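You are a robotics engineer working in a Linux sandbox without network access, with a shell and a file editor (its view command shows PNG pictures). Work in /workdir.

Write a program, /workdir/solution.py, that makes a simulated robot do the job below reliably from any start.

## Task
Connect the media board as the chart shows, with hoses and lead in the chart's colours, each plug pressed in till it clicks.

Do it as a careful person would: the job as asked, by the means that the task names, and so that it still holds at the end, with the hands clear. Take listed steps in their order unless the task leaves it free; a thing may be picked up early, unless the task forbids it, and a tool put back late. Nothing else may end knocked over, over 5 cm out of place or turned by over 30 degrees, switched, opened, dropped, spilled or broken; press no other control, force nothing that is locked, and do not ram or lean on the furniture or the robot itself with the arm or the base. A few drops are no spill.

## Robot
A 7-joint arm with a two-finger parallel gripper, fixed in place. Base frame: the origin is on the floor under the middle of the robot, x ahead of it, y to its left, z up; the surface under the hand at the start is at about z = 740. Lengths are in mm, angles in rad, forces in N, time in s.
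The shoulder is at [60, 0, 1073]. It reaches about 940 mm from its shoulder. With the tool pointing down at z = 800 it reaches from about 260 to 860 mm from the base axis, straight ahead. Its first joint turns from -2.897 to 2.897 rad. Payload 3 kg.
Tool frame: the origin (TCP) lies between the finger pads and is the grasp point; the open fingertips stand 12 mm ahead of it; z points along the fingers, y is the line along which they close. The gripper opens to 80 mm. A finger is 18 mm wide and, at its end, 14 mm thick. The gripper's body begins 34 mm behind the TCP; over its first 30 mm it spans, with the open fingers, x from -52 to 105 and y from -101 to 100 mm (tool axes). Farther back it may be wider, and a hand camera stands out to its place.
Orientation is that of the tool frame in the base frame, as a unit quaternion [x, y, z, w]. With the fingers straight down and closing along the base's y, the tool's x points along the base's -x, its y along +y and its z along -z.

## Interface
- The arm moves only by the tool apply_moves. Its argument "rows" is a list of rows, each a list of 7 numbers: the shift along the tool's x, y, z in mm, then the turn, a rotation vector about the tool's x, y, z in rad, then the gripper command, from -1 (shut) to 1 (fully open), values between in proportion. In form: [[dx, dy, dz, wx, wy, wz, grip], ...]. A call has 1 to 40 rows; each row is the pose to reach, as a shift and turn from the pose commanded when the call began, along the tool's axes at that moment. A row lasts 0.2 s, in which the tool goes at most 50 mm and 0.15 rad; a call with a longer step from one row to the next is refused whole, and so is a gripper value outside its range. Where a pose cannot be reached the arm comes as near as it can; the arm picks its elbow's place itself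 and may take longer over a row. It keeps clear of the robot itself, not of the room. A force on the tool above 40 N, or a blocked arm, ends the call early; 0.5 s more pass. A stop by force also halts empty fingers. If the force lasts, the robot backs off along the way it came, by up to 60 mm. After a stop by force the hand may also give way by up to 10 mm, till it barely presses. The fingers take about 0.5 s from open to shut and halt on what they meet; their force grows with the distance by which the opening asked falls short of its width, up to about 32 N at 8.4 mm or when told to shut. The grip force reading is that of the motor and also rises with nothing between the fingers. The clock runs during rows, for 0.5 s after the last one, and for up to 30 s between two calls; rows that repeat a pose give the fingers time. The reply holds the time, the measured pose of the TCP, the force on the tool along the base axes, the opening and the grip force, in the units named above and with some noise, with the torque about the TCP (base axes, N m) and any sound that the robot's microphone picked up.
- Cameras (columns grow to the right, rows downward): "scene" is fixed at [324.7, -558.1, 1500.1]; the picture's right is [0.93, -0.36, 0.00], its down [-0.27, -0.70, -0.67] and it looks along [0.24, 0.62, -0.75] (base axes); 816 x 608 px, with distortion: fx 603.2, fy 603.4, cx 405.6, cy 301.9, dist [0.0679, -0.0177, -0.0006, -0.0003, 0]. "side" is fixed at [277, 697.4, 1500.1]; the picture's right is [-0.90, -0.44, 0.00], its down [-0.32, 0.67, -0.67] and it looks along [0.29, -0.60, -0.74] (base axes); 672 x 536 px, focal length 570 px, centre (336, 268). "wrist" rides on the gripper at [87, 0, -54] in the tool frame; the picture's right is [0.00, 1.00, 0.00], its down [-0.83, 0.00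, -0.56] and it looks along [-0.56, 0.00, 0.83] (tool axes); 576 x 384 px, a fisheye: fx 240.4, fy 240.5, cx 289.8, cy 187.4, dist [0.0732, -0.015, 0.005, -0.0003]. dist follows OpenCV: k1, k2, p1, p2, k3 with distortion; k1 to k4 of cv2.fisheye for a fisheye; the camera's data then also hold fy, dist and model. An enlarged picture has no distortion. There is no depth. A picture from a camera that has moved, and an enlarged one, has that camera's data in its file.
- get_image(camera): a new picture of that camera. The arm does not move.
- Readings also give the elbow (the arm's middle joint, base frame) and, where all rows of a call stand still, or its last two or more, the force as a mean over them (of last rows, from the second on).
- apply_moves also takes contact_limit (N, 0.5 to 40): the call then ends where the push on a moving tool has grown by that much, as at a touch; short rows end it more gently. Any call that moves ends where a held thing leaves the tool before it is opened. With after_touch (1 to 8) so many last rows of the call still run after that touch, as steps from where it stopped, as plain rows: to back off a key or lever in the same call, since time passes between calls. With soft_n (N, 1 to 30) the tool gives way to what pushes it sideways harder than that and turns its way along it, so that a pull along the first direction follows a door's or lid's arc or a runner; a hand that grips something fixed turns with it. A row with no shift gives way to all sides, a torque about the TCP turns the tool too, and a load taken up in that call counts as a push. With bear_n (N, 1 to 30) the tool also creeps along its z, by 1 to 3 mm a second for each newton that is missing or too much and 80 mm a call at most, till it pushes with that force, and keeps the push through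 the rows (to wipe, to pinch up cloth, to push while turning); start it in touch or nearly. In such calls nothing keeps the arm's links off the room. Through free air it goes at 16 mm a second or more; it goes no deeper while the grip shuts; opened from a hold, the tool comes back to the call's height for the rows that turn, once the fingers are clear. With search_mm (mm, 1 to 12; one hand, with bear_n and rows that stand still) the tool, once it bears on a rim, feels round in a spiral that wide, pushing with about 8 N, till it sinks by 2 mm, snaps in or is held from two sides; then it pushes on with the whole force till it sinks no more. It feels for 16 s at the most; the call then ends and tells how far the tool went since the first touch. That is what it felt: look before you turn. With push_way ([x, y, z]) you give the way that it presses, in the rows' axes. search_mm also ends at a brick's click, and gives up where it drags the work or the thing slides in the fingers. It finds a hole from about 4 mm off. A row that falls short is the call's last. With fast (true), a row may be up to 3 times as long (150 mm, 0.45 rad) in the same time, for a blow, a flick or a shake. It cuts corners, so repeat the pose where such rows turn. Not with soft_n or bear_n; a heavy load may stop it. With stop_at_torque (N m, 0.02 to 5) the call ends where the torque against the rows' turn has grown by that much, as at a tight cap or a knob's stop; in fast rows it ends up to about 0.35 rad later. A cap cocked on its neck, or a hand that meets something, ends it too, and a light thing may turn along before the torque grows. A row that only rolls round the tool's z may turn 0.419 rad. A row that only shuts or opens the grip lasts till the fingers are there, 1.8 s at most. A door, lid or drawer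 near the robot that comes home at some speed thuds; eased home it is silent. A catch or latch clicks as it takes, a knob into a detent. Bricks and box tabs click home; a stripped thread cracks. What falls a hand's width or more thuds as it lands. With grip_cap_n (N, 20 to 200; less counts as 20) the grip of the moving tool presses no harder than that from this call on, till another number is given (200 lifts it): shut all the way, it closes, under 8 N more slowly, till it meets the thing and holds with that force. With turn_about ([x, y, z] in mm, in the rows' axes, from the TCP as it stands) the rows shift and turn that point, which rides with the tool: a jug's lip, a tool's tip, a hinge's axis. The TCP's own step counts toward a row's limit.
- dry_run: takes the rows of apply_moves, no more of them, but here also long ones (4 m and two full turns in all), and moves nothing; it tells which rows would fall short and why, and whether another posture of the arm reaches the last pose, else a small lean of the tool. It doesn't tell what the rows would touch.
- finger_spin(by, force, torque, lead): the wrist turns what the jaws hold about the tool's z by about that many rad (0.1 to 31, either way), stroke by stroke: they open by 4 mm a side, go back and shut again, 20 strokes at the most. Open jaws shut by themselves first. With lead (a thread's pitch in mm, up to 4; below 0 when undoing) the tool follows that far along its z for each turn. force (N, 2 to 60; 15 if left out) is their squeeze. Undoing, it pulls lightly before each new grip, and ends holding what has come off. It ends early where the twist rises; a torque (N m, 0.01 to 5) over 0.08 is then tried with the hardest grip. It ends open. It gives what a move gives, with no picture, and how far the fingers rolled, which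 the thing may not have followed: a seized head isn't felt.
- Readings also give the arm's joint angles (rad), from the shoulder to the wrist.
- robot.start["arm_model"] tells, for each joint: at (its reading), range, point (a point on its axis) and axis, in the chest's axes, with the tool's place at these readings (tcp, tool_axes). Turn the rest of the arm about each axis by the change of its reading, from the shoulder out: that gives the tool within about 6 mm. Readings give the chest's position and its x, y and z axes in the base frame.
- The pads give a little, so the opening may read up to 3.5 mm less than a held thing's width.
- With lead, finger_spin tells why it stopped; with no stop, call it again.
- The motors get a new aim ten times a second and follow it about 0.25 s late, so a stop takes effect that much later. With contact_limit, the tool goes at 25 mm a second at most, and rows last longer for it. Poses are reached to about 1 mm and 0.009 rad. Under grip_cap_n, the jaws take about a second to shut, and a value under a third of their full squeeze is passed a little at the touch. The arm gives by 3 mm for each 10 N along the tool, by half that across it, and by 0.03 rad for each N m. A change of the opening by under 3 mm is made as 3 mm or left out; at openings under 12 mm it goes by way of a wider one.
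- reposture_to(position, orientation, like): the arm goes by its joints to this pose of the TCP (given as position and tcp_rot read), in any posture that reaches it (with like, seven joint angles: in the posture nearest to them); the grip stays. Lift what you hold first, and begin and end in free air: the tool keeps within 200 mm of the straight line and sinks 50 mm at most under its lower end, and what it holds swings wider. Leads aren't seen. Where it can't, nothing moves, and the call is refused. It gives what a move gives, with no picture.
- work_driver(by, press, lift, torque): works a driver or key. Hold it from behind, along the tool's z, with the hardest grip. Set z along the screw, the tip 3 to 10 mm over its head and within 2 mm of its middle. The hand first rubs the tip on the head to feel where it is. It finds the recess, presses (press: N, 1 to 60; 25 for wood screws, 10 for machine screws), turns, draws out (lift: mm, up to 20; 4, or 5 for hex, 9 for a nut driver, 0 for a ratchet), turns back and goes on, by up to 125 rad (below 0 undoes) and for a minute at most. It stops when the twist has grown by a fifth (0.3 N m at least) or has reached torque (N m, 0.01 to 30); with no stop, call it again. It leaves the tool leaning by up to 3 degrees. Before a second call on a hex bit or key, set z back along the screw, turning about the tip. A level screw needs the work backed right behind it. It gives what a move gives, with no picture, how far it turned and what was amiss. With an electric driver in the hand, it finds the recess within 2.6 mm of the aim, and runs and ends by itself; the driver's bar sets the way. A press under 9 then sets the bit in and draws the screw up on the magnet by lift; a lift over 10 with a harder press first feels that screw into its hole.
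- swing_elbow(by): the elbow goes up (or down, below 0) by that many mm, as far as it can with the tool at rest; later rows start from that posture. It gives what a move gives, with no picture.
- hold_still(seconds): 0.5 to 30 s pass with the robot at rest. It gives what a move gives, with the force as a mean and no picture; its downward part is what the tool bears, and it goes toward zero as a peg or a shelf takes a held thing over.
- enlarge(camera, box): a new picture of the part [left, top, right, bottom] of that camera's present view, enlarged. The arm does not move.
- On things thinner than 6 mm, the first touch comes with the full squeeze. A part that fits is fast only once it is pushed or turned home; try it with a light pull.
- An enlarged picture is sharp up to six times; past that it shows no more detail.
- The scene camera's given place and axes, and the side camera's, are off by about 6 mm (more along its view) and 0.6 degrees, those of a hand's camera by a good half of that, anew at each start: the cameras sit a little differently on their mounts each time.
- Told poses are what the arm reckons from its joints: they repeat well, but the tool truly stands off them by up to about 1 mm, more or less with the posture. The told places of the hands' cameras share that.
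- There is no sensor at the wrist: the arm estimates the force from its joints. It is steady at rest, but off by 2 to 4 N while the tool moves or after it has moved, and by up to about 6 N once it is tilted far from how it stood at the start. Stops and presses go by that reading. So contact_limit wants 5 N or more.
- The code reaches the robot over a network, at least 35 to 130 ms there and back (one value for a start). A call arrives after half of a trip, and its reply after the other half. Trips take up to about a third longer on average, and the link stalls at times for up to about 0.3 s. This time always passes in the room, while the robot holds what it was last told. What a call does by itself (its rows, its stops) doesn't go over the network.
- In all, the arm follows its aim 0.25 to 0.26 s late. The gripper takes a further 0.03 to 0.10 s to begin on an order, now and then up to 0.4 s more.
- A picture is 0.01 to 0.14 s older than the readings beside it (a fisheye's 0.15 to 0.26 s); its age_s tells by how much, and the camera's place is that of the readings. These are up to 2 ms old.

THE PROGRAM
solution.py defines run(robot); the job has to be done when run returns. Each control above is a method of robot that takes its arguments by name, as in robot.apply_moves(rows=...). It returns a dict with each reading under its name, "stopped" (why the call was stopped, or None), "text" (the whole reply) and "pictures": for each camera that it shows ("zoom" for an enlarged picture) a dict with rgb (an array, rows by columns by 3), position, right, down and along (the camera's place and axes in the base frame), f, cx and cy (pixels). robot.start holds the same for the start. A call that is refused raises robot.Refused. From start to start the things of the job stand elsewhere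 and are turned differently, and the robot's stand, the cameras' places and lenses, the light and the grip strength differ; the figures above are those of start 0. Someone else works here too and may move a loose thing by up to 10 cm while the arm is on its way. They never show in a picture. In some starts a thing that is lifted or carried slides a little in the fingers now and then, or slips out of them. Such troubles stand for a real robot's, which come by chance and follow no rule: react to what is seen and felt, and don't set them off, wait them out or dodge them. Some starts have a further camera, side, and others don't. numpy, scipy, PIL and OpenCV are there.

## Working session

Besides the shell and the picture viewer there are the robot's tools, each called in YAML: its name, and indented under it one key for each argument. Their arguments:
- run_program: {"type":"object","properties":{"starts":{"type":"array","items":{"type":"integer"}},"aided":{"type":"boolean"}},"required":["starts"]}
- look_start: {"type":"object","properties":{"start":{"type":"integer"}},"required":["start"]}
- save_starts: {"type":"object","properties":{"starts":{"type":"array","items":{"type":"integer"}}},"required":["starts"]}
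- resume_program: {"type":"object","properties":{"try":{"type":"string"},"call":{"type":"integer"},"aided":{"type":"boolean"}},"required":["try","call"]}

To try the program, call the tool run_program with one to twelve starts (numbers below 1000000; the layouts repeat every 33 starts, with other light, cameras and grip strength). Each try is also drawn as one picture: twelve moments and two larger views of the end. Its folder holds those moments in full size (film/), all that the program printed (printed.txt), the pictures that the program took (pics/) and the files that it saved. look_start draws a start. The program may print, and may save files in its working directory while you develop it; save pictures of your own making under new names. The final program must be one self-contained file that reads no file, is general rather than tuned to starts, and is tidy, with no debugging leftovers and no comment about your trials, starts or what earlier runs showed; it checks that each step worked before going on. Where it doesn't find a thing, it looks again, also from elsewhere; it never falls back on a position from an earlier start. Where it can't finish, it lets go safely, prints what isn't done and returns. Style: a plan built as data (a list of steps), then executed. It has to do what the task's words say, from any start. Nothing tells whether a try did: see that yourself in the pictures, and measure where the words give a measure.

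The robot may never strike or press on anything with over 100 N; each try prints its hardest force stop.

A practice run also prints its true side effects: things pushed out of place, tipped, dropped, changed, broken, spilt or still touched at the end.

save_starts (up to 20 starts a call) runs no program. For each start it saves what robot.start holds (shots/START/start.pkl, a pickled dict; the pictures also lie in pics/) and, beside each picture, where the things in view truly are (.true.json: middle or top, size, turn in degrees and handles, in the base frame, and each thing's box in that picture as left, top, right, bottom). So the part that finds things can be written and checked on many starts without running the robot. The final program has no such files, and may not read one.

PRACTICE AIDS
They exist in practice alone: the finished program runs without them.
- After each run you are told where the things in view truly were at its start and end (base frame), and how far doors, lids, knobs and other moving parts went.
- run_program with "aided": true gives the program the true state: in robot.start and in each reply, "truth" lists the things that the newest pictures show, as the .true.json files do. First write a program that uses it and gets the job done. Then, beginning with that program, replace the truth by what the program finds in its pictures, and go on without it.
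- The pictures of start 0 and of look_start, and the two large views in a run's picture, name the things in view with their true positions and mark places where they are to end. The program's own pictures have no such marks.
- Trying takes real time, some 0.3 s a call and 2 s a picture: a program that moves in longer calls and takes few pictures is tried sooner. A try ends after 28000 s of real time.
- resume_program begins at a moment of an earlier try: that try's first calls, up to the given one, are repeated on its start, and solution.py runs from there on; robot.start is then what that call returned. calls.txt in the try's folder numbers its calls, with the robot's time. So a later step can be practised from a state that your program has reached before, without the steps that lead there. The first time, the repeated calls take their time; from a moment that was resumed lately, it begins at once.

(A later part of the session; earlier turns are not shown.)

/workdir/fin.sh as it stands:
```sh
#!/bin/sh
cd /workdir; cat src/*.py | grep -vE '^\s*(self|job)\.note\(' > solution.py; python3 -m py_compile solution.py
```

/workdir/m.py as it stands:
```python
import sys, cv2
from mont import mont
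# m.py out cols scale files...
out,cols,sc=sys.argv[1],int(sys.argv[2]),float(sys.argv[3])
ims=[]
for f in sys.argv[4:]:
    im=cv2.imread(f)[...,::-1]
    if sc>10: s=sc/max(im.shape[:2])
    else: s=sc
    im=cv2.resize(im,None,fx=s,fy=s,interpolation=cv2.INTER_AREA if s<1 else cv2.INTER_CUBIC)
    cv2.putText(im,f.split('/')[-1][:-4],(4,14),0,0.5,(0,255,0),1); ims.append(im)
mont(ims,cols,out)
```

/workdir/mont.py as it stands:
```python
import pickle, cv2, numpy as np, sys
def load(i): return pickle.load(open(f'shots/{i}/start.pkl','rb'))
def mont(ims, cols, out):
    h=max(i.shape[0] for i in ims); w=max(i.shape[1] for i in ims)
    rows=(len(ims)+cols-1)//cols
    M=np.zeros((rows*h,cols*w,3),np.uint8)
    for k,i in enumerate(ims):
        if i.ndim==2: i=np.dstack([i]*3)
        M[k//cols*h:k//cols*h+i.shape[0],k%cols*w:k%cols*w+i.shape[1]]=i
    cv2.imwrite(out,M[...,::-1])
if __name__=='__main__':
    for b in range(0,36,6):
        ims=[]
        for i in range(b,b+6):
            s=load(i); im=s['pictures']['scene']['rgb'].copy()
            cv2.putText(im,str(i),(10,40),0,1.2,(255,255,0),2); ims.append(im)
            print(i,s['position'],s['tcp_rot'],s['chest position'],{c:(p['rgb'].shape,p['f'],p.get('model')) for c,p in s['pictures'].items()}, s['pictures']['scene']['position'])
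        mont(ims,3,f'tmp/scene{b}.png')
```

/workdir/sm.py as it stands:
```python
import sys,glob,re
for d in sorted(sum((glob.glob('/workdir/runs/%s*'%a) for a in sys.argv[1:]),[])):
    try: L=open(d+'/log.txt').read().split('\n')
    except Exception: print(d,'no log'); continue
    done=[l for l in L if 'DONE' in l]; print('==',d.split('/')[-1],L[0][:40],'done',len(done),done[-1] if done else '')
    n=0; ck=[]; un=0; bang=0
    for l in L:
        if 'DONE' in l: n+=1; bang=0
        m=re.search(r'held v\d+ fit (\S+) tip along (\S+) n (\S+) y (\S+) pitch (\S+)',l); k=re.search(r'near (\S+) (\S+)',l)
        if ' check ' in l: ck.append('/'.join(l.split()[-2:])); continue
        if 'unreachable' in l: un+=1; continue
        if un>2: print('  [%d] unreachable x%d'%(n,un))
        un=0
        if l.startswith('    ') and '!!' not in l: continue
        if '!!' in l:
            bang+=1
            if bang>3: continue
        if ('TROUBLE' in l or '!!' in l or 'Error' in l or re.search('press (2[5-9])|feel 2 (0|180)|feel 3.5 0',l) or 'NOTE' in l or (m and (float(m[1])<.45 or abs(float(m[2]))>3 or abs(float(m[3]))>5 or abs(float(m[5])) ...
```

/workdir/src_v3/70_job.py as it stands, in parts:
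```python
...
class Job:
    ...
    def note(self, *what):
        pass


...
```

```bash
cd /workdir && python3 sm.py 044
```

```text
== 044_start101  24.3 board [795.7 141.7 740.5] [0.2 1.3 done 14 631.3 DONE valve out wall 720 call 431
  [0]  49.5 near 0.64 65 69 65
  [0]  56.8 TROUBLE filter in its plug had to be moved clear first 13.6
  [2] 175.4  feel 2 0 [ 0.9  2.2 -0.2] [ 0.4 -0.6  0.2] [0.1 1.5 9.5] 13.9 []
  [4] 237.9 near 0.74 117 94 65
  [4] 245.1 TROUBLE switch sig its plug had to be moved clear first 13.6
  [4] 273.0 near 0.71 91 69 40
  [12] 585.3  held v82 fit 0.54 tip along 3.5 n -4.8 y 1.8 pitch -9.1 gap 15.0 [-0.9  0.9  0.8  2.   0.   0.1 -1.1]
== 044_start103  22.4 board [795.   90.1 740.1] [-0.8 -1 done 14 504.6 DONE valve out wall 577 call 354
  [4] 174.4 near 0.66 46 -90 51
  [5] 222.4  held v32 fit 0.59 tip along -1.4 n -1.8 y -1.2 pitch -10.3 gap 14.2 [ 0.7  0.9 -0.4  1.6 -0.6  0.3  1.4]
== 044_start108  23.9 board [795.  140.7 740.3] [-2.7 -0 done 14 583.4 DONE valve out wall 682 call 407
  [0] unreachable x3
  [0]  56.0 near 0.7 110 64 65
  [0]    !! 59.0 apply_moves stopped in row 4: the force on the tool changed by as much as was asked; the commanded pose now lies on the row's line, as far along as the tool go
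  [0]  59.0  NOTE lower err [-0.6 -0.2  3.4] [0.  0.9 0.4] [-0.13, -0.13, -0.04]
  [0]    !! 60.5 apply_moves stopped in row 3: the force on the tool changed by as much as was asked; the commanded pose now lies on the row's line, as far along as the tool go
  [0]  63.5 TROUBLE filter in its plug had to be moved clear first 14.4
  [2] 179.6  feel 2 0 [0.9 2.3 0.1] [ 0.2 -0.3 -0.4] [-1.2  3.   8.6] 14.2 []
  [4] 244.7 near 0.72 47 95 43
  [12] 542.1  held v75 fit 0.58 tip along 2.8 n -5.1 y 0.9 pitch -9.7 gap 14.0 [-0.9  0.9  0.8  2.  -0.1  0.1 -1. ]
== 044_start110  23.5 board [795.4 189.6 739.9] [-0.6 -3 done 14 568.2 DONE valve out wall 641 call 391
  [4] 195.9 near 0.68 85 -92 65
  [4] 203.4 TROUBLE switch sig its plug had to be moved clear first 13.6
  [4]    !! 207.1 apply_moves stopped in row 3: the force on the tool changed by as much as was asked; the commanded pose now lies on the row's line, as far along as the tool g
  [8]    !! 373.7 apply_moves stopped in row 4: the force on the tool changed by as much as was asked; the commanded pose now lies on the row's line, as far along as the tool g
  [8] 373.7  NOTE lower err [-1.2 -0.5  5.7] [-1.9 -0.8  1.1] [-0.03, -0.03, 0.16]
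  [12] 527.7  held v69 fit 0.59 tip along 3.1 n -4.5 y -0.1 pitch -10.2 gap 14.4 [-0.7  0.8  0.7  2.   0.1  0.1 -1. ]
== 044_start112  23.9 board [794.9  90.3 740.2] [ 2.1  1 done 14 532.6 DONE valve out wall 592 call 357
  [3] 164.2  feel 2 0 [ 1.9 -0.6 -0.6] [-0.  -0.7  0.3] [-3.3 -3.8  9.1] 13.8 []
  [12] 492.9  held v60 fit 0.63 tip along 2.8 n -4.9 y 0.9 pitch -10.1 gap 13.9 [-0.5  0.7  0.4  1.9  0.9  0.4 -1.8]
== 044_start114  22.2 board [796.1 140.  740.2] [-1.5  0 done 14 600.9 DONE valve out wall 698 call 430
  [3] 157.1  feel 2 0 [ 2.1 -0.2  0.2] [-0.1 -0.4 -0.1] [-3.1 -0.3 10.5] 14.1 []
  [3] 164.2  feel 2 180 [-1.3 -0.2 -3. ] [ 0.3 -0.3  0.3] [0.6 1.3 6.1] 13.7 []
  [8]    !! 348.4 apply_moves stopped in row 3: the force on the tool passed its limit at 40 N (the readings are from after the stop); the commanded pose is now the measured on
  [10] 410.8 near 0.69 243 89 65
  [10]    !! 413.5 apply_moves stopped in row 4: the force on the tool changed by as much as was asked; the commanded pose now lies on the row's line, as far along as the tool g
  [10] 413.5  NOTE lower err [-0.6  1.1 12.4] [2.2 1.4 1.6] [-0.18, 0.29, -0.06]
  [10]    !! 415.2 apply_moves stopped in row 6: the force on the tool changed by as much as was asked; the commanded pose now lies on the row's line, as far along as the tool g
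  [10] 415.2 TROUBLE switch in the hand met something beside the plug 22.6
  [10] 443.5 near 0.71 221 -92 65
  [10] 450.2 TROUBLE switch in its plug had to be moved clear first 13.7
== 044_start116  23.4 board [745.3 238.9 740.3] [-2.1 -0 done 14 526.0 DONE valve out wall 600 call 365
  [5] 226.4  held v34 fit 0.61 tip along -1.5 n -2.8 y 0.1 pitch -11.8 gap 14.0 [ 1.3  1.1 -0.8  1.5  0.2  0.5  1.1]
  [7] 295.8  held v42 fit 0.51 tip along 1.7 n -7.0 y -0.7 pitch -7.5 gap 14.0 [ 0.9  0.8 -0.3  1.7 -0.8  0.2  1.4]
  [10]    !! 397.6 apply_moves stopped in row 3: the force on the tool changed by as much as was asked; the commanded pose now lies on the row's line, as far along as the tool g
== 044_start117  23.4 board [795.3  40.3 740.4] [ 1.6 -1 done 14 521.5 DONE valve out wall 597 call 361
  [0]  64.2  feel 2 0 [ 1.6  1.5 -0.4] [-0.1 -0.3 -0.2] [-1.3  1.3 10.6] 14.1 []
  [3] 160.5  held v22 fit 0.55 tip along 3.1 n -0.8 y 0.4 pitch -4.7 gap 14.0 [ 0.6  0.9 -0.4  1.7 -0.3  0.1  0.8]
== 044_start120  23.0 board [795.3 140.6 740.2] [-1.3  0 done 14 535.4 DONE valve out wall 609 call 361
  [9] 376.1  held v48 fit 0.60 tip along 2.0 n -5.0 y -0.2 pitch -11.3 gap 13.9 [-0.1  0.9  0.3  1.6  0.5  0.1 -1. ]
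  [11] 460.2  held v56 fit 0.56 tip along -0.8 n -5.8 y -0.6 pitch -10.0 gap 13.9 [-0.5  0.9  0.4  1.6  0.6  0.6 -1.8]
  [13] 521.4  held v64 fit 0.56 tip along 6.5 n -7.6 y -0.1 pitch -12.6 gap 13.9 [-0.1  0.7  0.2  2.1 -0.2 -0.2 -0.1]
  [13] 529.0  feel 2 0 [ 2.1  1.1 -3.7] [ 0.1  0.  -0.2] [-0.6 -1.5  4.5] 13.6 []
== 044_start127  22.5 board [795.1  89.3 740.3] [ 0.6 -1 done 14 518.7 DONE valve out wall 600 call 360
  [10]    !! 390.4 apply_moves stopped in row 4: the force on the tool changed by as much as was asked; the commanded pose now lies on the row's line, as far along as the tool g
  [10] 390.4  NOTE lower err [-1.2 -0.1  3.1] [-1.  -0.3  1.9] [-0.12, -0.36, -0.22]
  [10]    !! 391.7 apply_moves stopped in row 3: the force on the tool changed by as much as was asked; the commanded pose now lies on the row's line, as far along as the tool g
  [12] 478.7  held v62 fit 0.56 tip along 3.3 n -3.1 y -0.8 pitch -6.6 gap 14.7 [-0.7  0.7  0.6  1.9  0.7  0.3 -1.6]
== 044_start129  22.0 board [794.6 142.  740.5] [-2.   3 done 14 539.1 DONE valve out wall 614 call 378
  [3] 151.0  held v22 fit 0.50 tip along 3.5 n -1.3 y 1.9 pitch -2.5 gap 13.9 [ 0.8  1.  -0.5  1.5  0.   0.2  0.7]
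  [3] 157.4  feel 2 0 [ 2.   0.3 -1. ] [-0.4  0.1 -0.4] [-1.3 -1.5  8.2] 13.9 []
  [3] 164.5  feel 2 180 [-2.   0.7 -0.6] [ 0.1 -0.1  0.3] [-0.3 -2.3  6.9] 13.9 []
  [4] 195.4 near 0.71 54 93 57
  [5] 241.7  held v34 fit 0.59 tip along 1.0 n -3.9 y 0.1 pitch -11.9 gap 13.9 [ 0.9  0.9 -0.5  1.5 -0.3  0.4  1.3]
== 044_start99  23.3 board [746.   90.6 740.3] [-1.9  0 done 14 523.1 DONE valve out wall 598 call 352
  [4]    !! 189.5 apply_moves stopped in row 3: the force on the tool changed by as much as was asked; the commanded pose now lies on the row's line, as far along as the tool g
```

```bash
cd /workdir && awk '/DONE supply gas/{f=1} f{print} /DONE switch in/{exit}' runs/044_start114/log.txt | cut -c1-260 | sed 's/  */ /g' | grep -v "leeway"; python3 m.py tmp/a.png 3 640 runs/044_start114/s08.png runs/044_start114/s09.png runs/044_start114/s10.png runs/044_start114/t01.png runs/044_start114/t02.png runs/044_start114/s14.png
```

```text
310.3 DONE supply gas wall 360 call 226
317.7 plugs blue [43, 44] 0.70 [-236.9 -431.3 8.1] -90 -2
322.9 plugs blue [43, 44, 45] 0.74 [-236.8 -431.8 7.7] -91 -2
322.9 near 0.69 18 89 40
326.6 down err [ 0.1 -0.3 0.2] [ 1. 2.4 -0.6] [] [-0.2 0.7 -0.1 2.1 -1.5 0.7 -0.5]
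341.9 held v46 fit 0.59 tip along -1.0 n -0.3 y -0.2 pitch -0.6 gap 13.7 [-0.6 1.1 0.7 1.3 0.2 0.7 -1.5]
341.9 seat 63 [-0. 0.] [5.7 9.2] 172.0 [-1.1 -0. ]
345.6 feel 0 0 [-0.7 0.6 -3.1] [-0.2 -0. 0. ] [-3.1 2.4 8.8] 13.7 []
347.3 press 18 0 0 [ 0.3 -0.3 -9. ] [-0.2 -0.1 -0.1] [-8.1 2.3 21.2] 13.7 []
 !! 348.4 apply_moves stopped in row 3: the force on the tool passed its limit at 40 N (the readings are from after the stop); the commanded pose is now the measured one ['heard: snap', 'stops so far: 1, the hardest at 40 N', 'stopped in row 3: the force on 
348.4 press 22 0 0 [ 0.2 0. -12.8] [-0.1 -0.3 -0. ] [-2. 1.6 5.3] 13.7 ['heard: snap', 'stops so far: 1, the hardest at 40 N', 'stopped in row 3: the force on the tool passed its limit at 40 N (the readings are from after the stop); the commanded pose 
351.4 DONE torch cold wall 403 call 251
357.0 plugs blue [47, 48] 0.70 [-115.2 -60.2 20.1] 146 -46 | 0.48 [-107.5 -53.9 7.8] 175 -8 | 0.40 [-90.6 -61.9 38.9] 5 0 | 0.38 [-39.6 -72.9 39.3] 138 2
360.6 plugs blue [47, 48, 49] 0.73 [-115.3 -60.1 20. ] 146 -46
360.6 near 0.69 26 -10 37
364.3 down err [ 0.1 -0.1 0.2] [ 1.4 -0.2 2.5] ['stops so far: 1, the hardest at 40 N'] [-0.4 0.8 0.5 1.9 0.1 0.5 0.1]
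368.6 held v50 fit 0.62 tip along 0.7 n -1.3 y 0.4 pitch -5.7 gap 13.7 [-0.3 1. 0.5 1.6 -0.2 0.1 -0.5]
368.6 seat 30 [-0. 0.] [6.3 9.4] 8.0 [-1. 0.4]
372.8 feel 0 0 [ 0. -0.2 -2.9] [ 0.2 -0.1 0.5] [-4.3 2.2 7.2] 13.7 ['stops so far: 1, the hardest at 40 N']
374.5 press 18 0 0 [ 0. -0.1 -8.4] [ 0.2 -0.5 0.3] [-7.1 1.8 18.7] 13.7 ['stops so far: 1, the hardest at 40 N']
375.6 press 22 0 0 [ 0.1 0.3 -13.2] [ 0.3 -0.5 0.1] [-6.4 2.5 17.8] 13.7 ['heard: snap', 'stops so far: 1, the hardest at 40 N']
379.2 DONE filter out wall 441 call 274
386.6 plugs red [51, 52] 0.73 [-159. -364.9 8.1] -89 -2
391.7 plugs red [53, 54] 0.73 [-152.7 -69. 7.4] 89 2
397.9 plugs red [55, 56] 
397.9 costs []
410.8 plugs red [51, 52, 59] 0.75 [-158.2 -365.1 6.9] -90 0
410.8 near 0.69 243 89 65
 !! 413.5 apply_moves stopped in row 4: the force on the tool changed by as much as was asked; the commanded pose now lies on the row's line, as far along as the tool got ['stops so far: 1, the hardest at 40 N', "stopped in row 4: the force on the tool chang
413.5 NOTE lower err [-0.6 1.1 12.4] [2.2 1.4 1.6] [-0.18, 0.29, -0.06]
 !! 415.2 apply_moves stopped in row 6: the force on the tool changed by as much as was asked; the commanded pose now lies on the row's line, as far along as the tool got ['stops so far: 1, the hardest at 40 N', "stopped in row 6: the force on the tool chang
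415.2 down err [-0.5 0.7 11.4] [1.3 0.1 2.5] ['stops so far: 1, the hardest at 40 N', "stopped in row 6: the force on the tool changed by as much as was asked; the commanded pose now lies on the row's line, as far along as the tool got"] [ 0. 0.7 -0.4 2. 
415.2 TROUBLE switch in the hand met something beside the plug 22.6
423.5 plugs red [60, 61] 0.74 [-159. -364.9 8.1] -90 -1
428.0 plugs red [62, 63] 0.73 [-152.8 -68.9 7.5] 89 2
432.5 plugs red [64, 65] 
432.5 costs []
443.5 plugs red [62, 63, 68] 0.76 [-152.5 -68.9 7.2] 88 0
443.5 near 0.71 221 -92 65
447.1 down err [-0.2 -0.3 0.7] [0.2 0. 6.7] ['stops so far: 1, the hardest at 40 N'] [ 0.2 0.7 -0.2 1.9 0.9 0.8 1. ]
450.2 TROUBLE switch in its plug had to be moved clear first 13.7
461.5 plugs red [69, 70] 0.73 [-163.5 -318.4 7.5] -73 -6
466.7 plugs red [71, 72] 0.74 [-229.5 -28.1 9. ] 97 -2 | 0.34 [-197.4 -197.3 8.6] -88 2
471.4 plugs red [71, 72, 73] 0.76 [-228.8 -27.8 7.4] 99 2
471.4 near 0.71 22 -82 40
475.2 down err [ 0.4 -0.8 0.2] [-0.8 2.4 5.1] ['stops so far: 1, the hardest at 40 N'] [ 0.1 0.7 -0.1 2.1 1.2 1.1 0.4]
491.8 held v74 fit 0.62 tip along -0.1 n -1.9 y 0.3 pitch -3.6 gap 13.7 [-0.3 0.8 0.5 1.7 0.8 0.2 -1.6]
491.8 seat 39 [-0. 0.] [5.8 8.4] 9.0 [-1. 0.3]
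495.7 feel 0 0 [-0.3 -0.3 -3.1] [-0.1 -0.1 0. ] [-0.9 2.6 6.1] 13.7 ['stops so far: 1, the hardest at 40 N']
497.4 press 18 0 0 [-0.1 0. -8.9] [-0.1 -0.6 -0.3] [-5.7 4.3 20.6] 13.7 ['stops so far: 1, the hardest at 40 N']
498.6 press 22 0 0 [ 0.1 0.3 -13. ] [-0.1 -0.4 -0.4] [-6.2 3.9 21.4] 13.7 ['heard: snap', 'stops so far: 1, the hardest at 40 N']
502.0 DONE switch in wall 579 call 359
```

View /workdir/tmp/a.png

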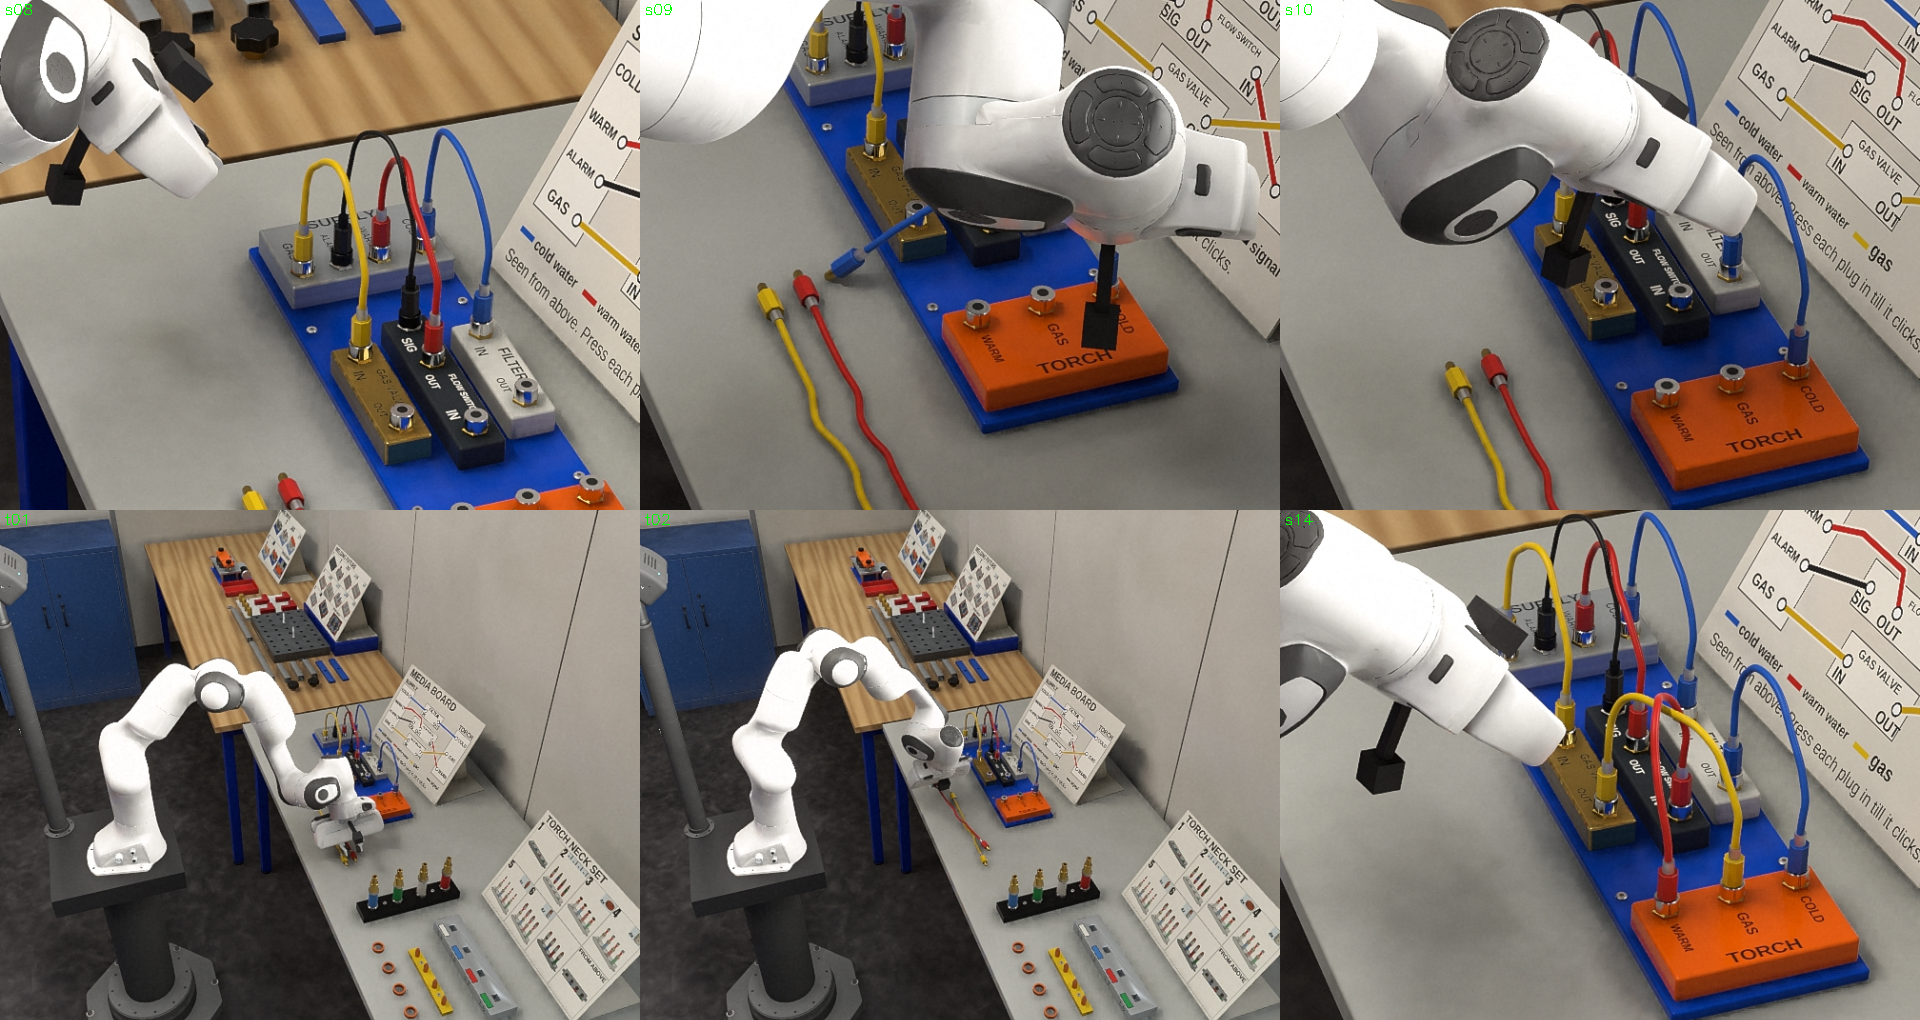

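```bash
cd /workdir && cp -r src src_v7 && ./fin.sh && grep -c "note(" solution.py; wc -l solution.py; md5sum solution.py; python3 -c "
import random
random.seed(7)
L=[1,3,5,6,7,8,10,12,14,16,19,20,22,23,24,25,26,27,29,31,32]
print([l+33*random.randrange(10,30000) for l in L])"
```

```text
0
1530 solution.py
e67f51aa36804e17252d84b629fc9e66  solution.py
[350494, 163452, 427256, 704193, 52543, 78647, 888403, 579789, 102116, 395752, 630517, 63050, 984049, 549044, 232509, 40879, 93284, 469254, 452525, 75898, 260600]
```

run_program:
  starts: [350494,163452,427256,704193,52543,78647,888403,579789,102116,395752,630517]

```text
start 350494: the program ran to its end; ended at 543 s after 364 calls; force stops 0; side effects: none; picture: runs/045_start350494/film.png
truly, at the start (base frame, mm): blue hose middle [440.0, -113.0, 744.0]; blue hose plug middle [426.0, 36.0, 747.0], turned -176.0 degrees; blue hose plug middle [454.0, -262.0, 747.0], turned -177.0 degrees; blue hose middle [550.0, 349.0, 744.0]; blue hose plug middle [557.0, 498.0, 747.0], turned 177.0 degrees; blue hose plug middle [544.0, 199.0, 747.0], turned 176.0 degrees; red hose middle [451.0, 339.0, 744.0]; red hose plug middle [443.0, 489.0, 747.0], turned -175.0 degrees; red hose plug middle [459.0, 190.0, 747.0], turned -176.0 degrees; red hose middle [529.0, -57.0, 745.0]; red hose plug middle [536.0, 93.0, 747.0], turned 171.0 degrees; red hose plug middle [518.0, -206.0, 748.0], turned -96.0 degrees; yellow hose middle [501.0, 327.0, 744.0]; yellow hose plug middle [496.0, 476.0, 747.0], turned -178.0 degrees; yellow hose plug middle [506.0, 177.0, 747.0], turned -178.0 degrees; yellow hose middle [515.0, -141.0, 744.0]
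truly, at the end (base frame, mm): blue hose middle [749.0, 30.0, 879.0]; blue hose plug middle [748.0, 92.0, 803.0], turned 75.0 degrees; blue hose plug middle [748.0, -38.0, 803.0], turned -117.0 degrees; blue hose middle [748.0, 256.0, 879.0]; blue hose plug middle [748.0, 188.0, 803.0], turned 54.0 degrees; blue hose plug middle [748.0, 318.0, 803.0], turned -150.0 degrees; red hose middle [703.0, 242.0, 875.0]; red hose plug middle [695.0, 162.0, 803.0], turned 69.0 degrees; red hose plug middle [707.0, 318.0, 803.0], turned -149.0 degrees; red hose middle [663.0, 21.0, 880.0]; red hose plug middle [695.0, 68.0, 803.0], turned 44.0 degrees; red hose plug middle [642.0, -38.0, 803.0], turned -59.0 degrees; yellow hose middle [641.0, 254.0, 879.0]; yellow hose plug middle [642.0, 188.0, 803.0], turned 46.0 degrees; yellow hose plug middle [637.0, 318.0, 803.0], turned -133.0 degrees; yellow hose middle [669.0, 29.0, 877.0]
All plugs have clicked and are home.

start 163452: the program ran to its end; ended at 578 s after 376 calls; force stops 0; side effects: none; picture: runs/045_start163452/film.png
truly, at the start (base frame, mm): blue hose middle [420.0, -28.0, 744.0]; blue hose plug middle [420.0, 122.0, 747.0], turned 179.0 degrees; blue hose plug middle [420.0, -177.0, 747.0], turned 178.0 degrees; blue hose middle [600.0, 432.0, 745.0]; blue hose plug middle [618.0, 580.0, 747.0], turned 175.0 degrees; blue hose plug middle [582.0, 283.0, 747.0], turned -9.0 degrees; red hose middle [429.0, 365.0, 744.0]; red hose plug middle [428.0, 514.0, 747.0], turned -177.0 degrees; red hose plug middle [430.0, 215.0, 747.0], turned -178.0 degrees; red hose middle [502.0, -76.0, 750.0]; red hose plug middle [493.0, 73.0, 747.0], turned 3.0 degrees; red hose plug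 middle [501.0, -225.0, 748.0], turned 180.0 degrees; yellow hose middle [492.0, 305.0, 744.0]; yellow hose plug middle [490.0, 455.0, 747.0], turned -179.0 degrees; yellow hose plug middle [494.0, 156.0, 747.0], turned -179.0 degrees; yellow hose middle [516.0, -15.0, 744.0]
truly, at the end (base frame, mm): blue hose middle [750.0, 30.0, 879.0]; blue hose plug middle [748.0, 92.0, 803.0], turned 77.0 degrees; blue hose plug middle [748.0, -38.0, 803.0], turned -118.0 degrees; blue hose middle [746.0, 256.0, 879.0]; blue hose plug middle [748.0, 188.0, 803.0], turned 52.0 degrees; blue hose plug middle [748.0, 318.0, 803.0], turned -128.0 degrees; red hose middle [702.0, 243.0, 875.0]; red hose plug middle [695.0, 162.0, 803.0], turned 66.0 degrees; red hose plug middle [707.0, 318.0, 803.0], turned -140.0 degrees; red hose middle [664.0, 21.0, 880.0]; red hose plug middle [695.0, 68.0, 803.0], turned 131.0 degrees; red hose plug middle [642.0, -38.0, 803.0], turned 173.0 degrees; yellow hose middle [641.0, 255.0, 879.0]; yellow hose plug middle [642.0, 188.0, 803.0], turned 44.0 degrees; yellow hose plug middle [637.0, 318.0, 803.0], turned -134.0 degrees; yellow hose middle [672.0, 31.0, 878.0]
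filter in: the plug has turned too far in the fingers.
All plugs have clicked and are home.

start 427256: the program ran to its end; ended at 558 s after 355 calls; force stops 0; side effects: none; picture: runs/045_start427256/film.png
truly, at the start (base frame, mm): blue hose middle [458.0, -178.0, 744.0]; blue hose plug middle [458.0, -29.0, 747.0], turned 179.0 degrees; blue hose plug middle [459.0, -328.0, 747.0], turned 178.0 degrees; blue hose middle [578.0, 221.0, 744.0]; blue hose plug middle [612.0, 366.0, 747.0], turned 166.0 degrees; blue hose plug middle [544.0, 75.0, 747.0], turned 165.0 degrees; red hose middle [447.0, 224.0, 744.0]; red hose plug middle [443.0, 373.0, 747.0], turned -177.0 degrees; red hose plug middle [450.0, 74.0, 747.0], turned -178.0 degrees; red hose middle [534.0, -189.0, 744.0]; red hose plug middle [533.0, -39.0, 747.0], turned -177.0 degrees; red hose plug middle [536.0, -338.0, 747.0], turned -178.0 degrees; yellow hose middle [489.0, 258.0, 744.0]; yellow hose plug middle [496.0, 408.0, 747.0], turned 178.0 degrees; yellow hose plug middle [482.0, 109.0, 747.0], turned 177.0 degrees; yellow hose middle [495.0, -159.0, 744.0]
truly, at the end (base frame, mm): blue hose middle [749.0, -69.0, 879.0]; blue hose plug middle [748.0, -8.0, 803.0], turned 76.0 degrees; blue hose plug middle [748.0, -138.0, 803.0], turned -117.0 degrees; blue hose middle [748.0, 156.0, 879.0]; blue hose plug middle [748.0, 88.0, 803.0], turned 50.0 degrees; blue hose plug middle [748.0, 218.0, 803.0], turned -143.0 degrees; red hose middle [701.0, 142.0, 875.0]; red hose plug middle [695.0, 62.0, 803.0], turned 69.0 degrees; red hose plug middle [707.0, 218.0, 803.0], turned -142.0 degrees; red hose middle [678.0, -89.0, 879.0]; red hose plug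 middle [642.0, -138.0, 803.0], turned 87.0 degrees; red hose plug middle [696.0, -33.0, 803.0], turned -139.0 degrees; yellow hose middle [642.0, 155.0, 879.0]; yellow hose plug middle [642.0, 88.0, 803.0], turned 45.0 degrees; yellow hose plug middle [637.0, 218.0, 803.0], turned -135.0 degrees; yellow hose middle [675.0, -64.0, 879.0]
All plugs have clicked and are home.

start 704193: the program ran to its end; ended at 545 s after 365 calls; force stops 1, the hardest at 40 N; side effects: none; picture: runs/045_start704193/film.png
truly, at the start (base frame, mm): blue hose middle [441.0, -24.0, 744.0]; blue hose plug middle [430.0, 125.0, 747.0], turned -177.0 degrees; blue hose plug middle [451.0, -173.0, 747.0], turned -178.0 degrees; blue hose middle [525.0, 321.0, 744.0]; blue hose plug middle [527.0, 471.0, 747.0], turned 179.0 degrees; blue hose plug middle [524.0, 172.0, 747.0], turned 178.0 degrees; red hose middle [430.0, 339.0, 744.0]; red hose plug middle [421.0, 488.0, 747.0], turned -175.0 degrees; red hose plug middle [438.0, 190.0, 747.0], turned -176.0 degrees; red hose middle [525.0, -47.0, 744.0]; red hose plug middle [526.0, 103.0, 747.0], turned -178.0 degrees; red hose plug middle [525.0, -196.0, 747.0], turned -179.0 degrees; yellow hose middle [470.0, 320.0, 744.0]; yellow hose plug middle [462.0, 469.0, 747.0], turned -176.0 degrees; yellow hose plug middle [478.0, 170.0, 747.0], turned -177.0 degrees; yellow hose middle [477.0, -44.0, 744.0]
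truly, at the end (base frame, mm): blue hose middle [749.0, 31.0, 879.0]; blue hose plug middle [748.0, 92.0, 803.0], turned 75.0 degrees; blue hose plug middle [748.0, -38.0, 803.0], turned -117.0 degrees; blue hose middle [749.0, 257.0, 879.0]; blue hose plug middle [748.0, 188.0, 803.0], turned 54.0 degrees; blue hose plug middle [748.0, 318.0, 803.0], turned -153.0 degrees; red hose middle [701.0, 243.0, 875.0]; red hose plug middle [695.0, 162.0, 803.0], turned 67.0 degrees; red hose plug middle [707.0, 318.0, 803.0], turned -139.0 degrees; red hose middle [662.0, 24.0, 879.0]; red hose plug middle [695.0, 68.0, 803.0], turned 41.0 degrees; red hose plug middle [642.0, -37.0, 803.0], turned -55.0 degrees; yellow hose middle [642.0, 255.0, 879.0]; yellow hose plug middle [642.0, 188.0, 803.0], turned 45.0 degrees; yellow hose plug middle [637.0, 318.0, 803.0], turned -133.0 degrees; yellow hose middle [669.0, 29.0, 877.0]
All plugs have clicked and are home.

start 52543: the program ran to its end; ended at 592 s after 409 calls; force stops 0; side effects: none; picture: runs/045_start52543/film.png
truly, at the start (base frame, mm): blue hose middle [580.0, -166.0, 744.0]; blue hose plug middle [561.0, -18.0, 747.0], turned -174.0 degrees; blue hose plug middle [598.0, -315.0, 747.0], turned -175.0 degrees; blue hose middle [641.0, 306.0, 744.0]; blue hose plug middle [669.0, 453.0, 747.0], turned 169.0 degrees; blue hose plug middle [614.0, 159.0, 747.0], turned 168.0 degrees; red hose middle [492.0, 354.0, 744.0]; red hose plug middle [500.0, 503.0, 747.0], turned 179.0 degrees; red hose plug middle [483.0, 204.0, 747.0], turned 178.0 degrees; red hose middle [641.0, -71.0, 744.0]; red hose plug middle [593.0, 71.0, 747.0], turned -159.0 degrees; red hose plug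 middle [690.0, -212.0, 747.0], turned -160.0 degrees; yellow hose middle [585.0, 365.0, 744.0]; yellow hose plug middle [617.0, 511.0, 747.0], turned 168.0 degrees; yellow hose plug middle [553.0, 219.0, 747.0], turned 168.0 degrees; yellow hose middle [534.0, -11.0, 744.0]
truly, at the end (base frame, mm): blue hose middle [799.0, 30.0, 879.0]; blue hose plug middle [798.0, 92.0, 803.0], turned 77.0 degrees; blue hose plug middle [798.0, -38.0, 803.0], turned -118.0 degrees; blue hose middle [799.0, 257.0, 879.0]; blue hose plug middle [798.0, 188.0, 803.0], turned 53.0 degrees; blue hose plug middle [798.0, 318.0, 803.0], turned -152.0 degrees; red hose middle [752.0, 243.0, 875.0]; red hose plug middle [745.0, 162.0, 803.0], turned 67.0 degrees; red hose plug middle [757.0, 318.0, 803.0], turned -137.0 degrees; red hose middle [712.0, 23.0, 879.0]; red hose plug middle [745.0, 68.0, 803.0], turned 36.0 degrees; red hose plug middle [692.0, -38.0, 803.0], turned -55.0 degrees; yellow hose middle [691.0, 254.0, 879.0]; yellow hose plug middle [692.0, 188.0, 803.0], turned 45.0 degrees; yellow hose plug middle [687.0, 318.0, 803.0], turned -136.0 degrees; yellow hose middle [720.0, 29.0, 877.0]
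filter in: its plug had to be moved clear first.
All plugs have clicked and are home.

start 78647: the program ran to its end; ended at 557 s after 370 calls; force stops 0; side effects: none; picture: runs/045_start78647/film.png
truly, at the start (base frame, mm): blue hose middle [496.0, -49.0, 744.0]; blue hose plug middle [505.0, 100.0, 747.0], turned 176.0 degrees; blue hose plug middle [487.0, -198.0, 747.0], turned 175.0 degrees; blue hose middle [624.0, 393.0, 744.0]; blue hose plug middle [623.0, 542.0, 747.0], turned 180.0 degrees; blue hose plug middle [626.0, 243.0, 747.0], turned 179.0 degrees; red hose middle [481.0, 399.0, 744.0]; red hose plug middle [487.0, 549.0, 747.0], turned 180.0 degrees; red hose plug middle [474.0, 250.0, 747.0], turned 179.0 degrees; red hose middle [589.0, 14.0, 744.0]; red hose plug middle [595.0, 163.0, 747.0], turned 171.0 degrees; red hose plug middle [584.0, -136.0, 747.0], turned 173.0 degrees; yellow hose middle [537.0, 356.0, 744.0]; yellow hose plug middle [522.0, 505.0, 747.0], turned -174.0 degrees; yellow hose plug middle [551.0, 208.0, 747.0], turned -174.0 degrees; yellow hose middle [605.0, -101.0, 744.0]
truly, at the end (base frame, mm): blue hose middle [799.0, 81.0, 879.0]; blue hose plug middle [798.0, 142.0, 803.0], turned 75.0 degrees; blue hose plug middle [798.0, 12.0, 803.0], turned -117.0 degrees; blue hose middle [799.0, 307.0, 879.0]; blue hose plug middle [798.0, 238.0, 803.0], turned 54.0 degrees; blue hose plug middle [798.0, 368.0, 803.0], turned -150.0 degrees; red hose middle [753.0, 294.0, 875.0]; red hose plug middle [745.0, 212.0, 803.0], turned 67.0 degrees; red hose plug middle [757.0, 368.0, 803.0], turned -138.0 degrees; red hose middle [711.0, 74.0, 879.0]; red hose plug middle [745.0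, 118.0, 803.0], turned 40.0 degrees; red hose plug middle [692.0, 12.0, 803.0], turned -71.0 degrees; yellow hose middle [693.0, 305.0, 879.0]; yellow hose plug middle [692.0, 238.0, 803.0], turned 45.0 degrees; yellow hose plug middle [687.0, 368.0, 803.0], turned -135.0 degrees; yellow hose middle [719.0, 79.0, 877.0]
All plugs have clicked and are home.

start 888403: the program ran to its end; ended at 592 s after 390 calls; force stops 0; side effects: none; picture: runs/045_start888403/film.png
truly, at the start (base frame, mm): blue hose middle [490.0, -107.0, 744.0]; blue hose plug middle [506.0, 42.0, 747.0], turned 173.0 degrees; blue hose plug middle [473.0, -255.0, 747.0], turned 172.0 degrees; blue hose middle [591.0, 352.0, 744.0]; blue hose plug middle [594.0, 501.0, 747.0], turned 178.0 degrees; blue hose plug middle [588.0, 202.0, 747.0], turned 177.0 degrees; red hose middle [475.0, 314.0, 744.0]; red hose plug middle [481.0, 464.0, 747.0], turned 180.0 degrees; red hose plug middle [469.0, 165.0, 747.0], turned 179.0 degrees; red hose middle [640.0, -114.0, 746.0]; red hose plug middle [585.0, 25.0, 748.0], turned -68.0 degrees; red hose plug middle [694.0, -253.0, 747.0], turned -164.0 degrees; yellow hose middle [515.0, 348.0, 744.0]; yellow hose plug middle [518.0, 497.0, 747.0], turned 179.0 degrees; yellow hose plug middle [512.0, 198.0, 747.0], turned 179.0 degrees; yellow hose middle [550.0, 19.0, 744.0]
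truly, at the end (base frame, mm): blue hose middle [799.0, 30.0, 879.0]; blue hose plug middle [798.0, 92.0, 803.0], turned 76.0 degrees; blue hose plug middle [798.0, -38.0, 803.0], turned -117.0 degrees; blue hose middle [799.0, 256.0, 879.0]; blue hose plug middle [798.0, 188.0, 803.0], turned 53.0 degrees; blue hose plug middle [798.0, 318.0, 803.0], turned -154.0 degrees; red hose middle [752.0, 243.0, 875.0]; red hose plug middle [745.0, 162.0, 803.0], turned 67.0 degrees; red hose plug middle [757.0, 318.0, 803.0], turned -141.0 degrees; red hose middle [712.0, 22.0, 880.0]; red hose plug middle [745.0, 68.0, 803.0], turned 83.0 degrees; red hose plug middle [692.0, -38.0, 803.0], turned -96.0 degrees; yellow hose middle [691.0, 255.0, 879.0]; yellow hose plug middle [692.0, 188.0, 803.0], turned 45.0 degrees; yellow hose plug middle [687.0, 318.0, 803.0], turned -134.0 degrees; yellow hose middle [718.0, 28.0, 877.0]
switch sig: its plug had to be moved clear first.
All plugs have clicked and are home.

start 579789: the program ran to its end; ended at 530 s after 357 calls; force stops 0; side effects: none; picture: runs/045_start579789/film.png
truly, at the start (base frame, mm): blue hose middle [452.0, -32.0, 744.0]; blue hose plug middle [442.0, 117.0, 747.0], turned -177.0 degrees; blue hose plug middle [462.0, -181.0, 747.0], turned -178.0 degrees; blue hose middle [547.0, 408.0, 744.0]; blue hose plug middle [532.0, 557.0, 747.0], turned -175.0 degrees; blue hose plug middle [561.0, 259.0, 747.0], turned -176.0 degrees; red hose middle [435.0, 446.0, 744.0]; red hose plug middle [423.0, 595.0, 747.0], turned -173.0 degrees; red hose plug middle [448.0, 297.0, 747.0], turned -174.0 degrees; red hose middle [527.0, 43.0, 744.0]; red hose plug middle [521.0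, 192.0, 747.0], turned -176.0 degrees; red hose plug middle [532.0, -107.0, 747.0], turned -177.0 degrees; yellow hose middle [496.0, 461.0, 744.0]; yellow hose plug middle [487.0, 610.0, 747.0], turned -176.0 degrees; yellow hose plug middle [506.0, 312.0, 747.0], turned -176.0 degrees; yellow hose middle [490.0, 40.0, 744.0]
truly, at the end (base frame, mm): blue hose middle [748.0, 130.0, 879.0]; blue hose plug middle [748.0, 192.0, 803.0], turned 76.0 degrees; blue hose plug middle [748.0, 62.0, 803.0], turned -117.0 degrees; blue hose middle [749.0, 356.0, 879.0]; blue hose plug middle [748.0, 288.0, 803.0], turned 51.0 degrees; blue hose plug middle [748.0, 418.0, 803.0], turned -151.0 degrees; red hose middle [702.0, 342.0, 875.0]; red hose plug middle [695.0, 262.0, 803.0], turned 67.0 degrees; red hose plug middle [707.0, 418.0, 803.0], turned -142.0 degrees; red hose middle [662.0, 121.0, 879.0]; red hose plug middle [642.0, 62.0, 802.0], turned 119.0 degrees; red hose plug middle [695.0, 168.0, 803.0], turned -137.0 degrees; yellow hose middle [641.0, 354.0, 879.0]; yellow hose plug middle [642.0, 288.0, 803.0], turned 45.0 degrees; yellow hose plug middle [637.0, 418.0, 803.0], turned -133.0 degrees; yellow hose middle [669.0, 130.0, 877.0]
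All plugs have clicked and are home.

start 102116: the program ran to its end; ended at 534 s after 354 calls; force stops 0; side effects: none; picture: runs/045_start102116/film.png
truly, at the start (base frame, mm): blue hose middle [439.0, -45.0, 744.0]; blue hose plug middle [422.0, 104.0, 747.0], turned -174.0 degrees; blue hose plug middle [456.0, -193.0, 747.0], turned -175.0 degrees; blue hose middle [525.0, 335.0, 744.0]; blue hose plug middle [525.0, 484.0, 747.0], turned 179.0 degrees; blue hose plug middle [524.0, 185.0, 747.0], turned 178.0 degrees; red hose middle [440.0, 332.0, 744.0]; red hose plug middle [432.0, 481.0, 747.0], turned -175.0 degrees; red hose plug middle [447.0, 182.0, 747.0], turned -176.0 degrees; red hose middle [536.0, -44.0, 744.0]; red hose plug middle [530.0, 105.0, 747.0], turned -175.0 degrees; red hose plug middle [543.0, -194.0, 747.0], turned -176.0 degrees; yellow hose middle [482.0, 303.0, 744.0]; yellow hose plug middle [475.0, 452.0, 747.0], turned -177.0 degrees; yellow hose plug middle [489.0, 153.0, 747.0], turned -177.0 degrees; yellow hose middle [486.0, -67.0, 744.0]
truly, at the end (base frame, mm): blue hose middle [749.0, 31.0, 879.0]; blue hose plug middle [748.0, 92.0, 803.0], turned 77.0 degrees; blue hose plug middle [748.0, -38.0, 803.0], turned -117.0 degrees; blue hose middle [749.0, 257.0, 879.0]; blue hose plug middle [748.0, 188.0, 803.0], turned 54.0 degrees; blue hose plug middle [748.0, 319.0, 803.0], turned -153.0 degrees; red hose middle [701.0, 243.0, 875.0]; red hose plug middle [695.0, 162.0, 803.0], turned 67.0 degrees; red hose plug middle [707.0, 318.0, 803.0], turned -139.0 degrees; red hose middle [662.0, 21.0, 879.0]; red hose plug middle [642.0, -38.0, 803.0], turned 118.0 degrees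; red hose plug middle [695.0, 68.0, 803.0], turned -138.0 degrees; yellow hose middle [642.0, 255.0, 879.0]; yellow hose plug middle [642.0, 188.0, 803.0], turned 46.0 degrees; yellow hose plug middle [637.0, 318.0, 803.0], turned -135.0 degrees; yellow hose middle [669.0, 30.0, 877.0]
All plugs have clicked and are home.

start 395752: the program ran to its end; ended at 629 s after 400 calls; force stops 1, the hardest at 40 N; side effects: none; picture: runs/045_start395752/film.png
truly, at the start (base frame, mm): blue hose middle [445.0, -169.0, 744.0]; blue hose plug middle [448.0, -20.0, 747.0], turned 178.0 degrees; blue hose plug middle [443.0, -319.0, 747.0], turned 177.0 degrees; blue hose middle [557.0, 315.0, 744.0]; blue hose plug middle [575.0, 463.0, 747.0], turned 172.0 degrees; blue hose plug middle [540.0, 166.0, 747.0], turned 171.0 degrees; red hose middle [437.0, 302.0, 744.0]; red hose plug middle [439.0, 452.0, 747.0], turned -179.0 degrees; red hose plug middle [434.0, 153.0, 747.0], turned -180.0 degrees; red hose middle [535.0, -115.0, 744.0]; red hose plug middle [539.0, 34.0, 747.0], turned -179.0 degrees; red hose plug middle [531.0, -265.0, 747.0], turned 180.0 degrees; yellow hose middle [486.0, 252.0, 744.0]; yellow hose plug middle [477.0, 401.0, 747.0], turned -176.0 degrees; yellow hose plug middle [496.0, 103.0, 747.0], turned -177.0 degrees; yellow hose middle [552.0, -187.0, 744.0]
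truly, at the end (base frame, mm): blue hose middle [749.0, -19.0, 879.0]; blue hose plug middle [748.0, 42.0, 803.0], turned 75.0 degrees; blue hose plug middle [748.0, -88.0, 803.0], turned -117.0 degrees; blue hose middle [748.0, 206.0, 879.0]; blue hose plug middle [748.0, 138.0, 803.0], turned 53.0 degrees; blue hose plug middle [748.0, 268.0, 803.0], turned -150.0 degrees; red hose middle [700.0, 193.0, 875.0]; red hose plug middle [695.0, 112.0, 803.0], turned 67.0 degrees; red hose plug middle [707.0, 268.0, 803.0], turned -139.0 degrees; red hose middle [661.0, -25.0, 879.0]; red hose plug middle [695.0, 18.0, 803.0], turned 38.0 degrees; red hose plug middle [642.0, -88.0, 803.0], turned -93.0 degrees; yellow hose middle [641.0, 205.0, 879.0]; yellow hose plug middle [642.0, 138.0, 803.0], turned 44.0 degrees; yellow hose plug middle [637.0, 268.0, 803.0], turned -137.0 degrees; yellow hose middle [668.0, -21.0, 877.0]
switch sig: its plug had to be moved clear first.
All plugs have clicked and are home.

start 630517: the program ran to its end; ended at 537 s after 371 calls; force stops 0; side effects: none; picture: runs/045_start630517/film.png
truly, at the start (base frame, mm): blue hose middle [389.0, -99.0, 744.0]; blue hose plug middle [380.0, 51.0, 747.0], turned -177.0 degrees; blue hose plug middle [399.0, -248.0, 747.0], turned -178.0 degrees; blue hose middle [539.0, 360.0, 744.0]; blue hose plug middle [591.0, 501.0, 747.0], turned 159.0 degrees; blue hose plug middle [488.0, 220.0, 747.0], turned 158.0 degrees; red hose middle [394.0, 354.0, 744.0]; red hose plug middle [391.0, 503.0, 747.0], turned -176.0 degrees; red hose plug middle [398.0, 204.0, 747.0], turned -177.0 degrees; red hose middle [489.0, -30.0, 744.0]; red hose plug middle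 [496.0, 119.0, 747.0], turned 179.0 degrees; red hose plug middle [482.0, -180.0, 747.0], turned 178.0 degrees; yellow hose middle [447.0, 360.0, 744.0]; yellow hose plug middle [447.0, 509.0, 747.0], turned -179.0 degrees; yellow hose plug middle [448.0, 210.0, 747.0], turned -180.0 degrees; yellow hose middle [425.0, -72.0, 744.0]
truly, at the end (base frame, mm): blue hose middle [699.0, 30.0, 879.0]; blue hose plug middle [698.0, 92.0, 803.0], turned 75.0 degrees; blue hose plug middle [698.0, -38.0, 803.0], turned -117.0 degrees; blue hose middle [699.0, 257.0, 879.0]; blue hose plug middle [698.0, 318.0, 803.0], turned 27.0 degrees; blue hose plug middle [698.0, 188.0, 803.0], turned -123.0 degrees; red hose middle [652.0, 243.0, 875.0]; red hose plug middle [645.0, 162.0, 803.0], turned 67.0 degrees; red hose plug middle [657.0, 318.0, 803.0], turned -141.0 degrees; red hose middle [612.0, 22.0, 879.0]; red hose plug middle [592.0, -38.0, 803.0], turned 112.0 degrees; red hose plug middle [645.0, 68.0, 803.0], turned -136.0 degrees; yellow hose middle [590.0, 255.0, 879.0]; yellow hose plug middle [592.0, 188.0, 803.0], turned 57.0 degrees; yellow hose plug middle [587.0, 318.0, 803.0], turned -136.0 degrees; yellow hose middle [620.0, 28.0, 877.0]
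All plugs have clicked and are home.
```

```bash
cd /workdir && ls runs/045_start163452/pics | tail -4; ls runs/045_start163452/film; cat > endm.py <<'E'
import sys,glob,cv2,numpy as np
ims=[]
for d in sorted(glob.glob('runs/%s_*'%sys.argv[1])):
    P=sorted(glob.glob(d+'/pics/*.png'))
    pair=[cv2.resize(cv2.imread(P[k]),(320,320),interpolation=cv2.INTER_AREA) for k in (-2,-5)]
    im=np.hstack(pair); cv2.putText(im,d.split('start')[1],(4,16),0,.6,(0,255,0),2); ims.append(im)
while len(ims)%3: ims.append(ims[0]*0)
cv2.imwrite('tmp/a.png',np.vstack([np.hstack(ims[i:i+3]) for i in range(0,len(ims),3)]))
E
python3 endm.py 045
```

```text
415_zoom.json
415_zoom.png
417_zoom.json
417_zoom.png
00_0s.png
01_26s.png
02_65s.png
03_91s.png
04_125s.png
05_159s.png
06_192s.png
07_244s.png
08_308s.png
09_381s.png
10_477s.png
11_578s.png
```

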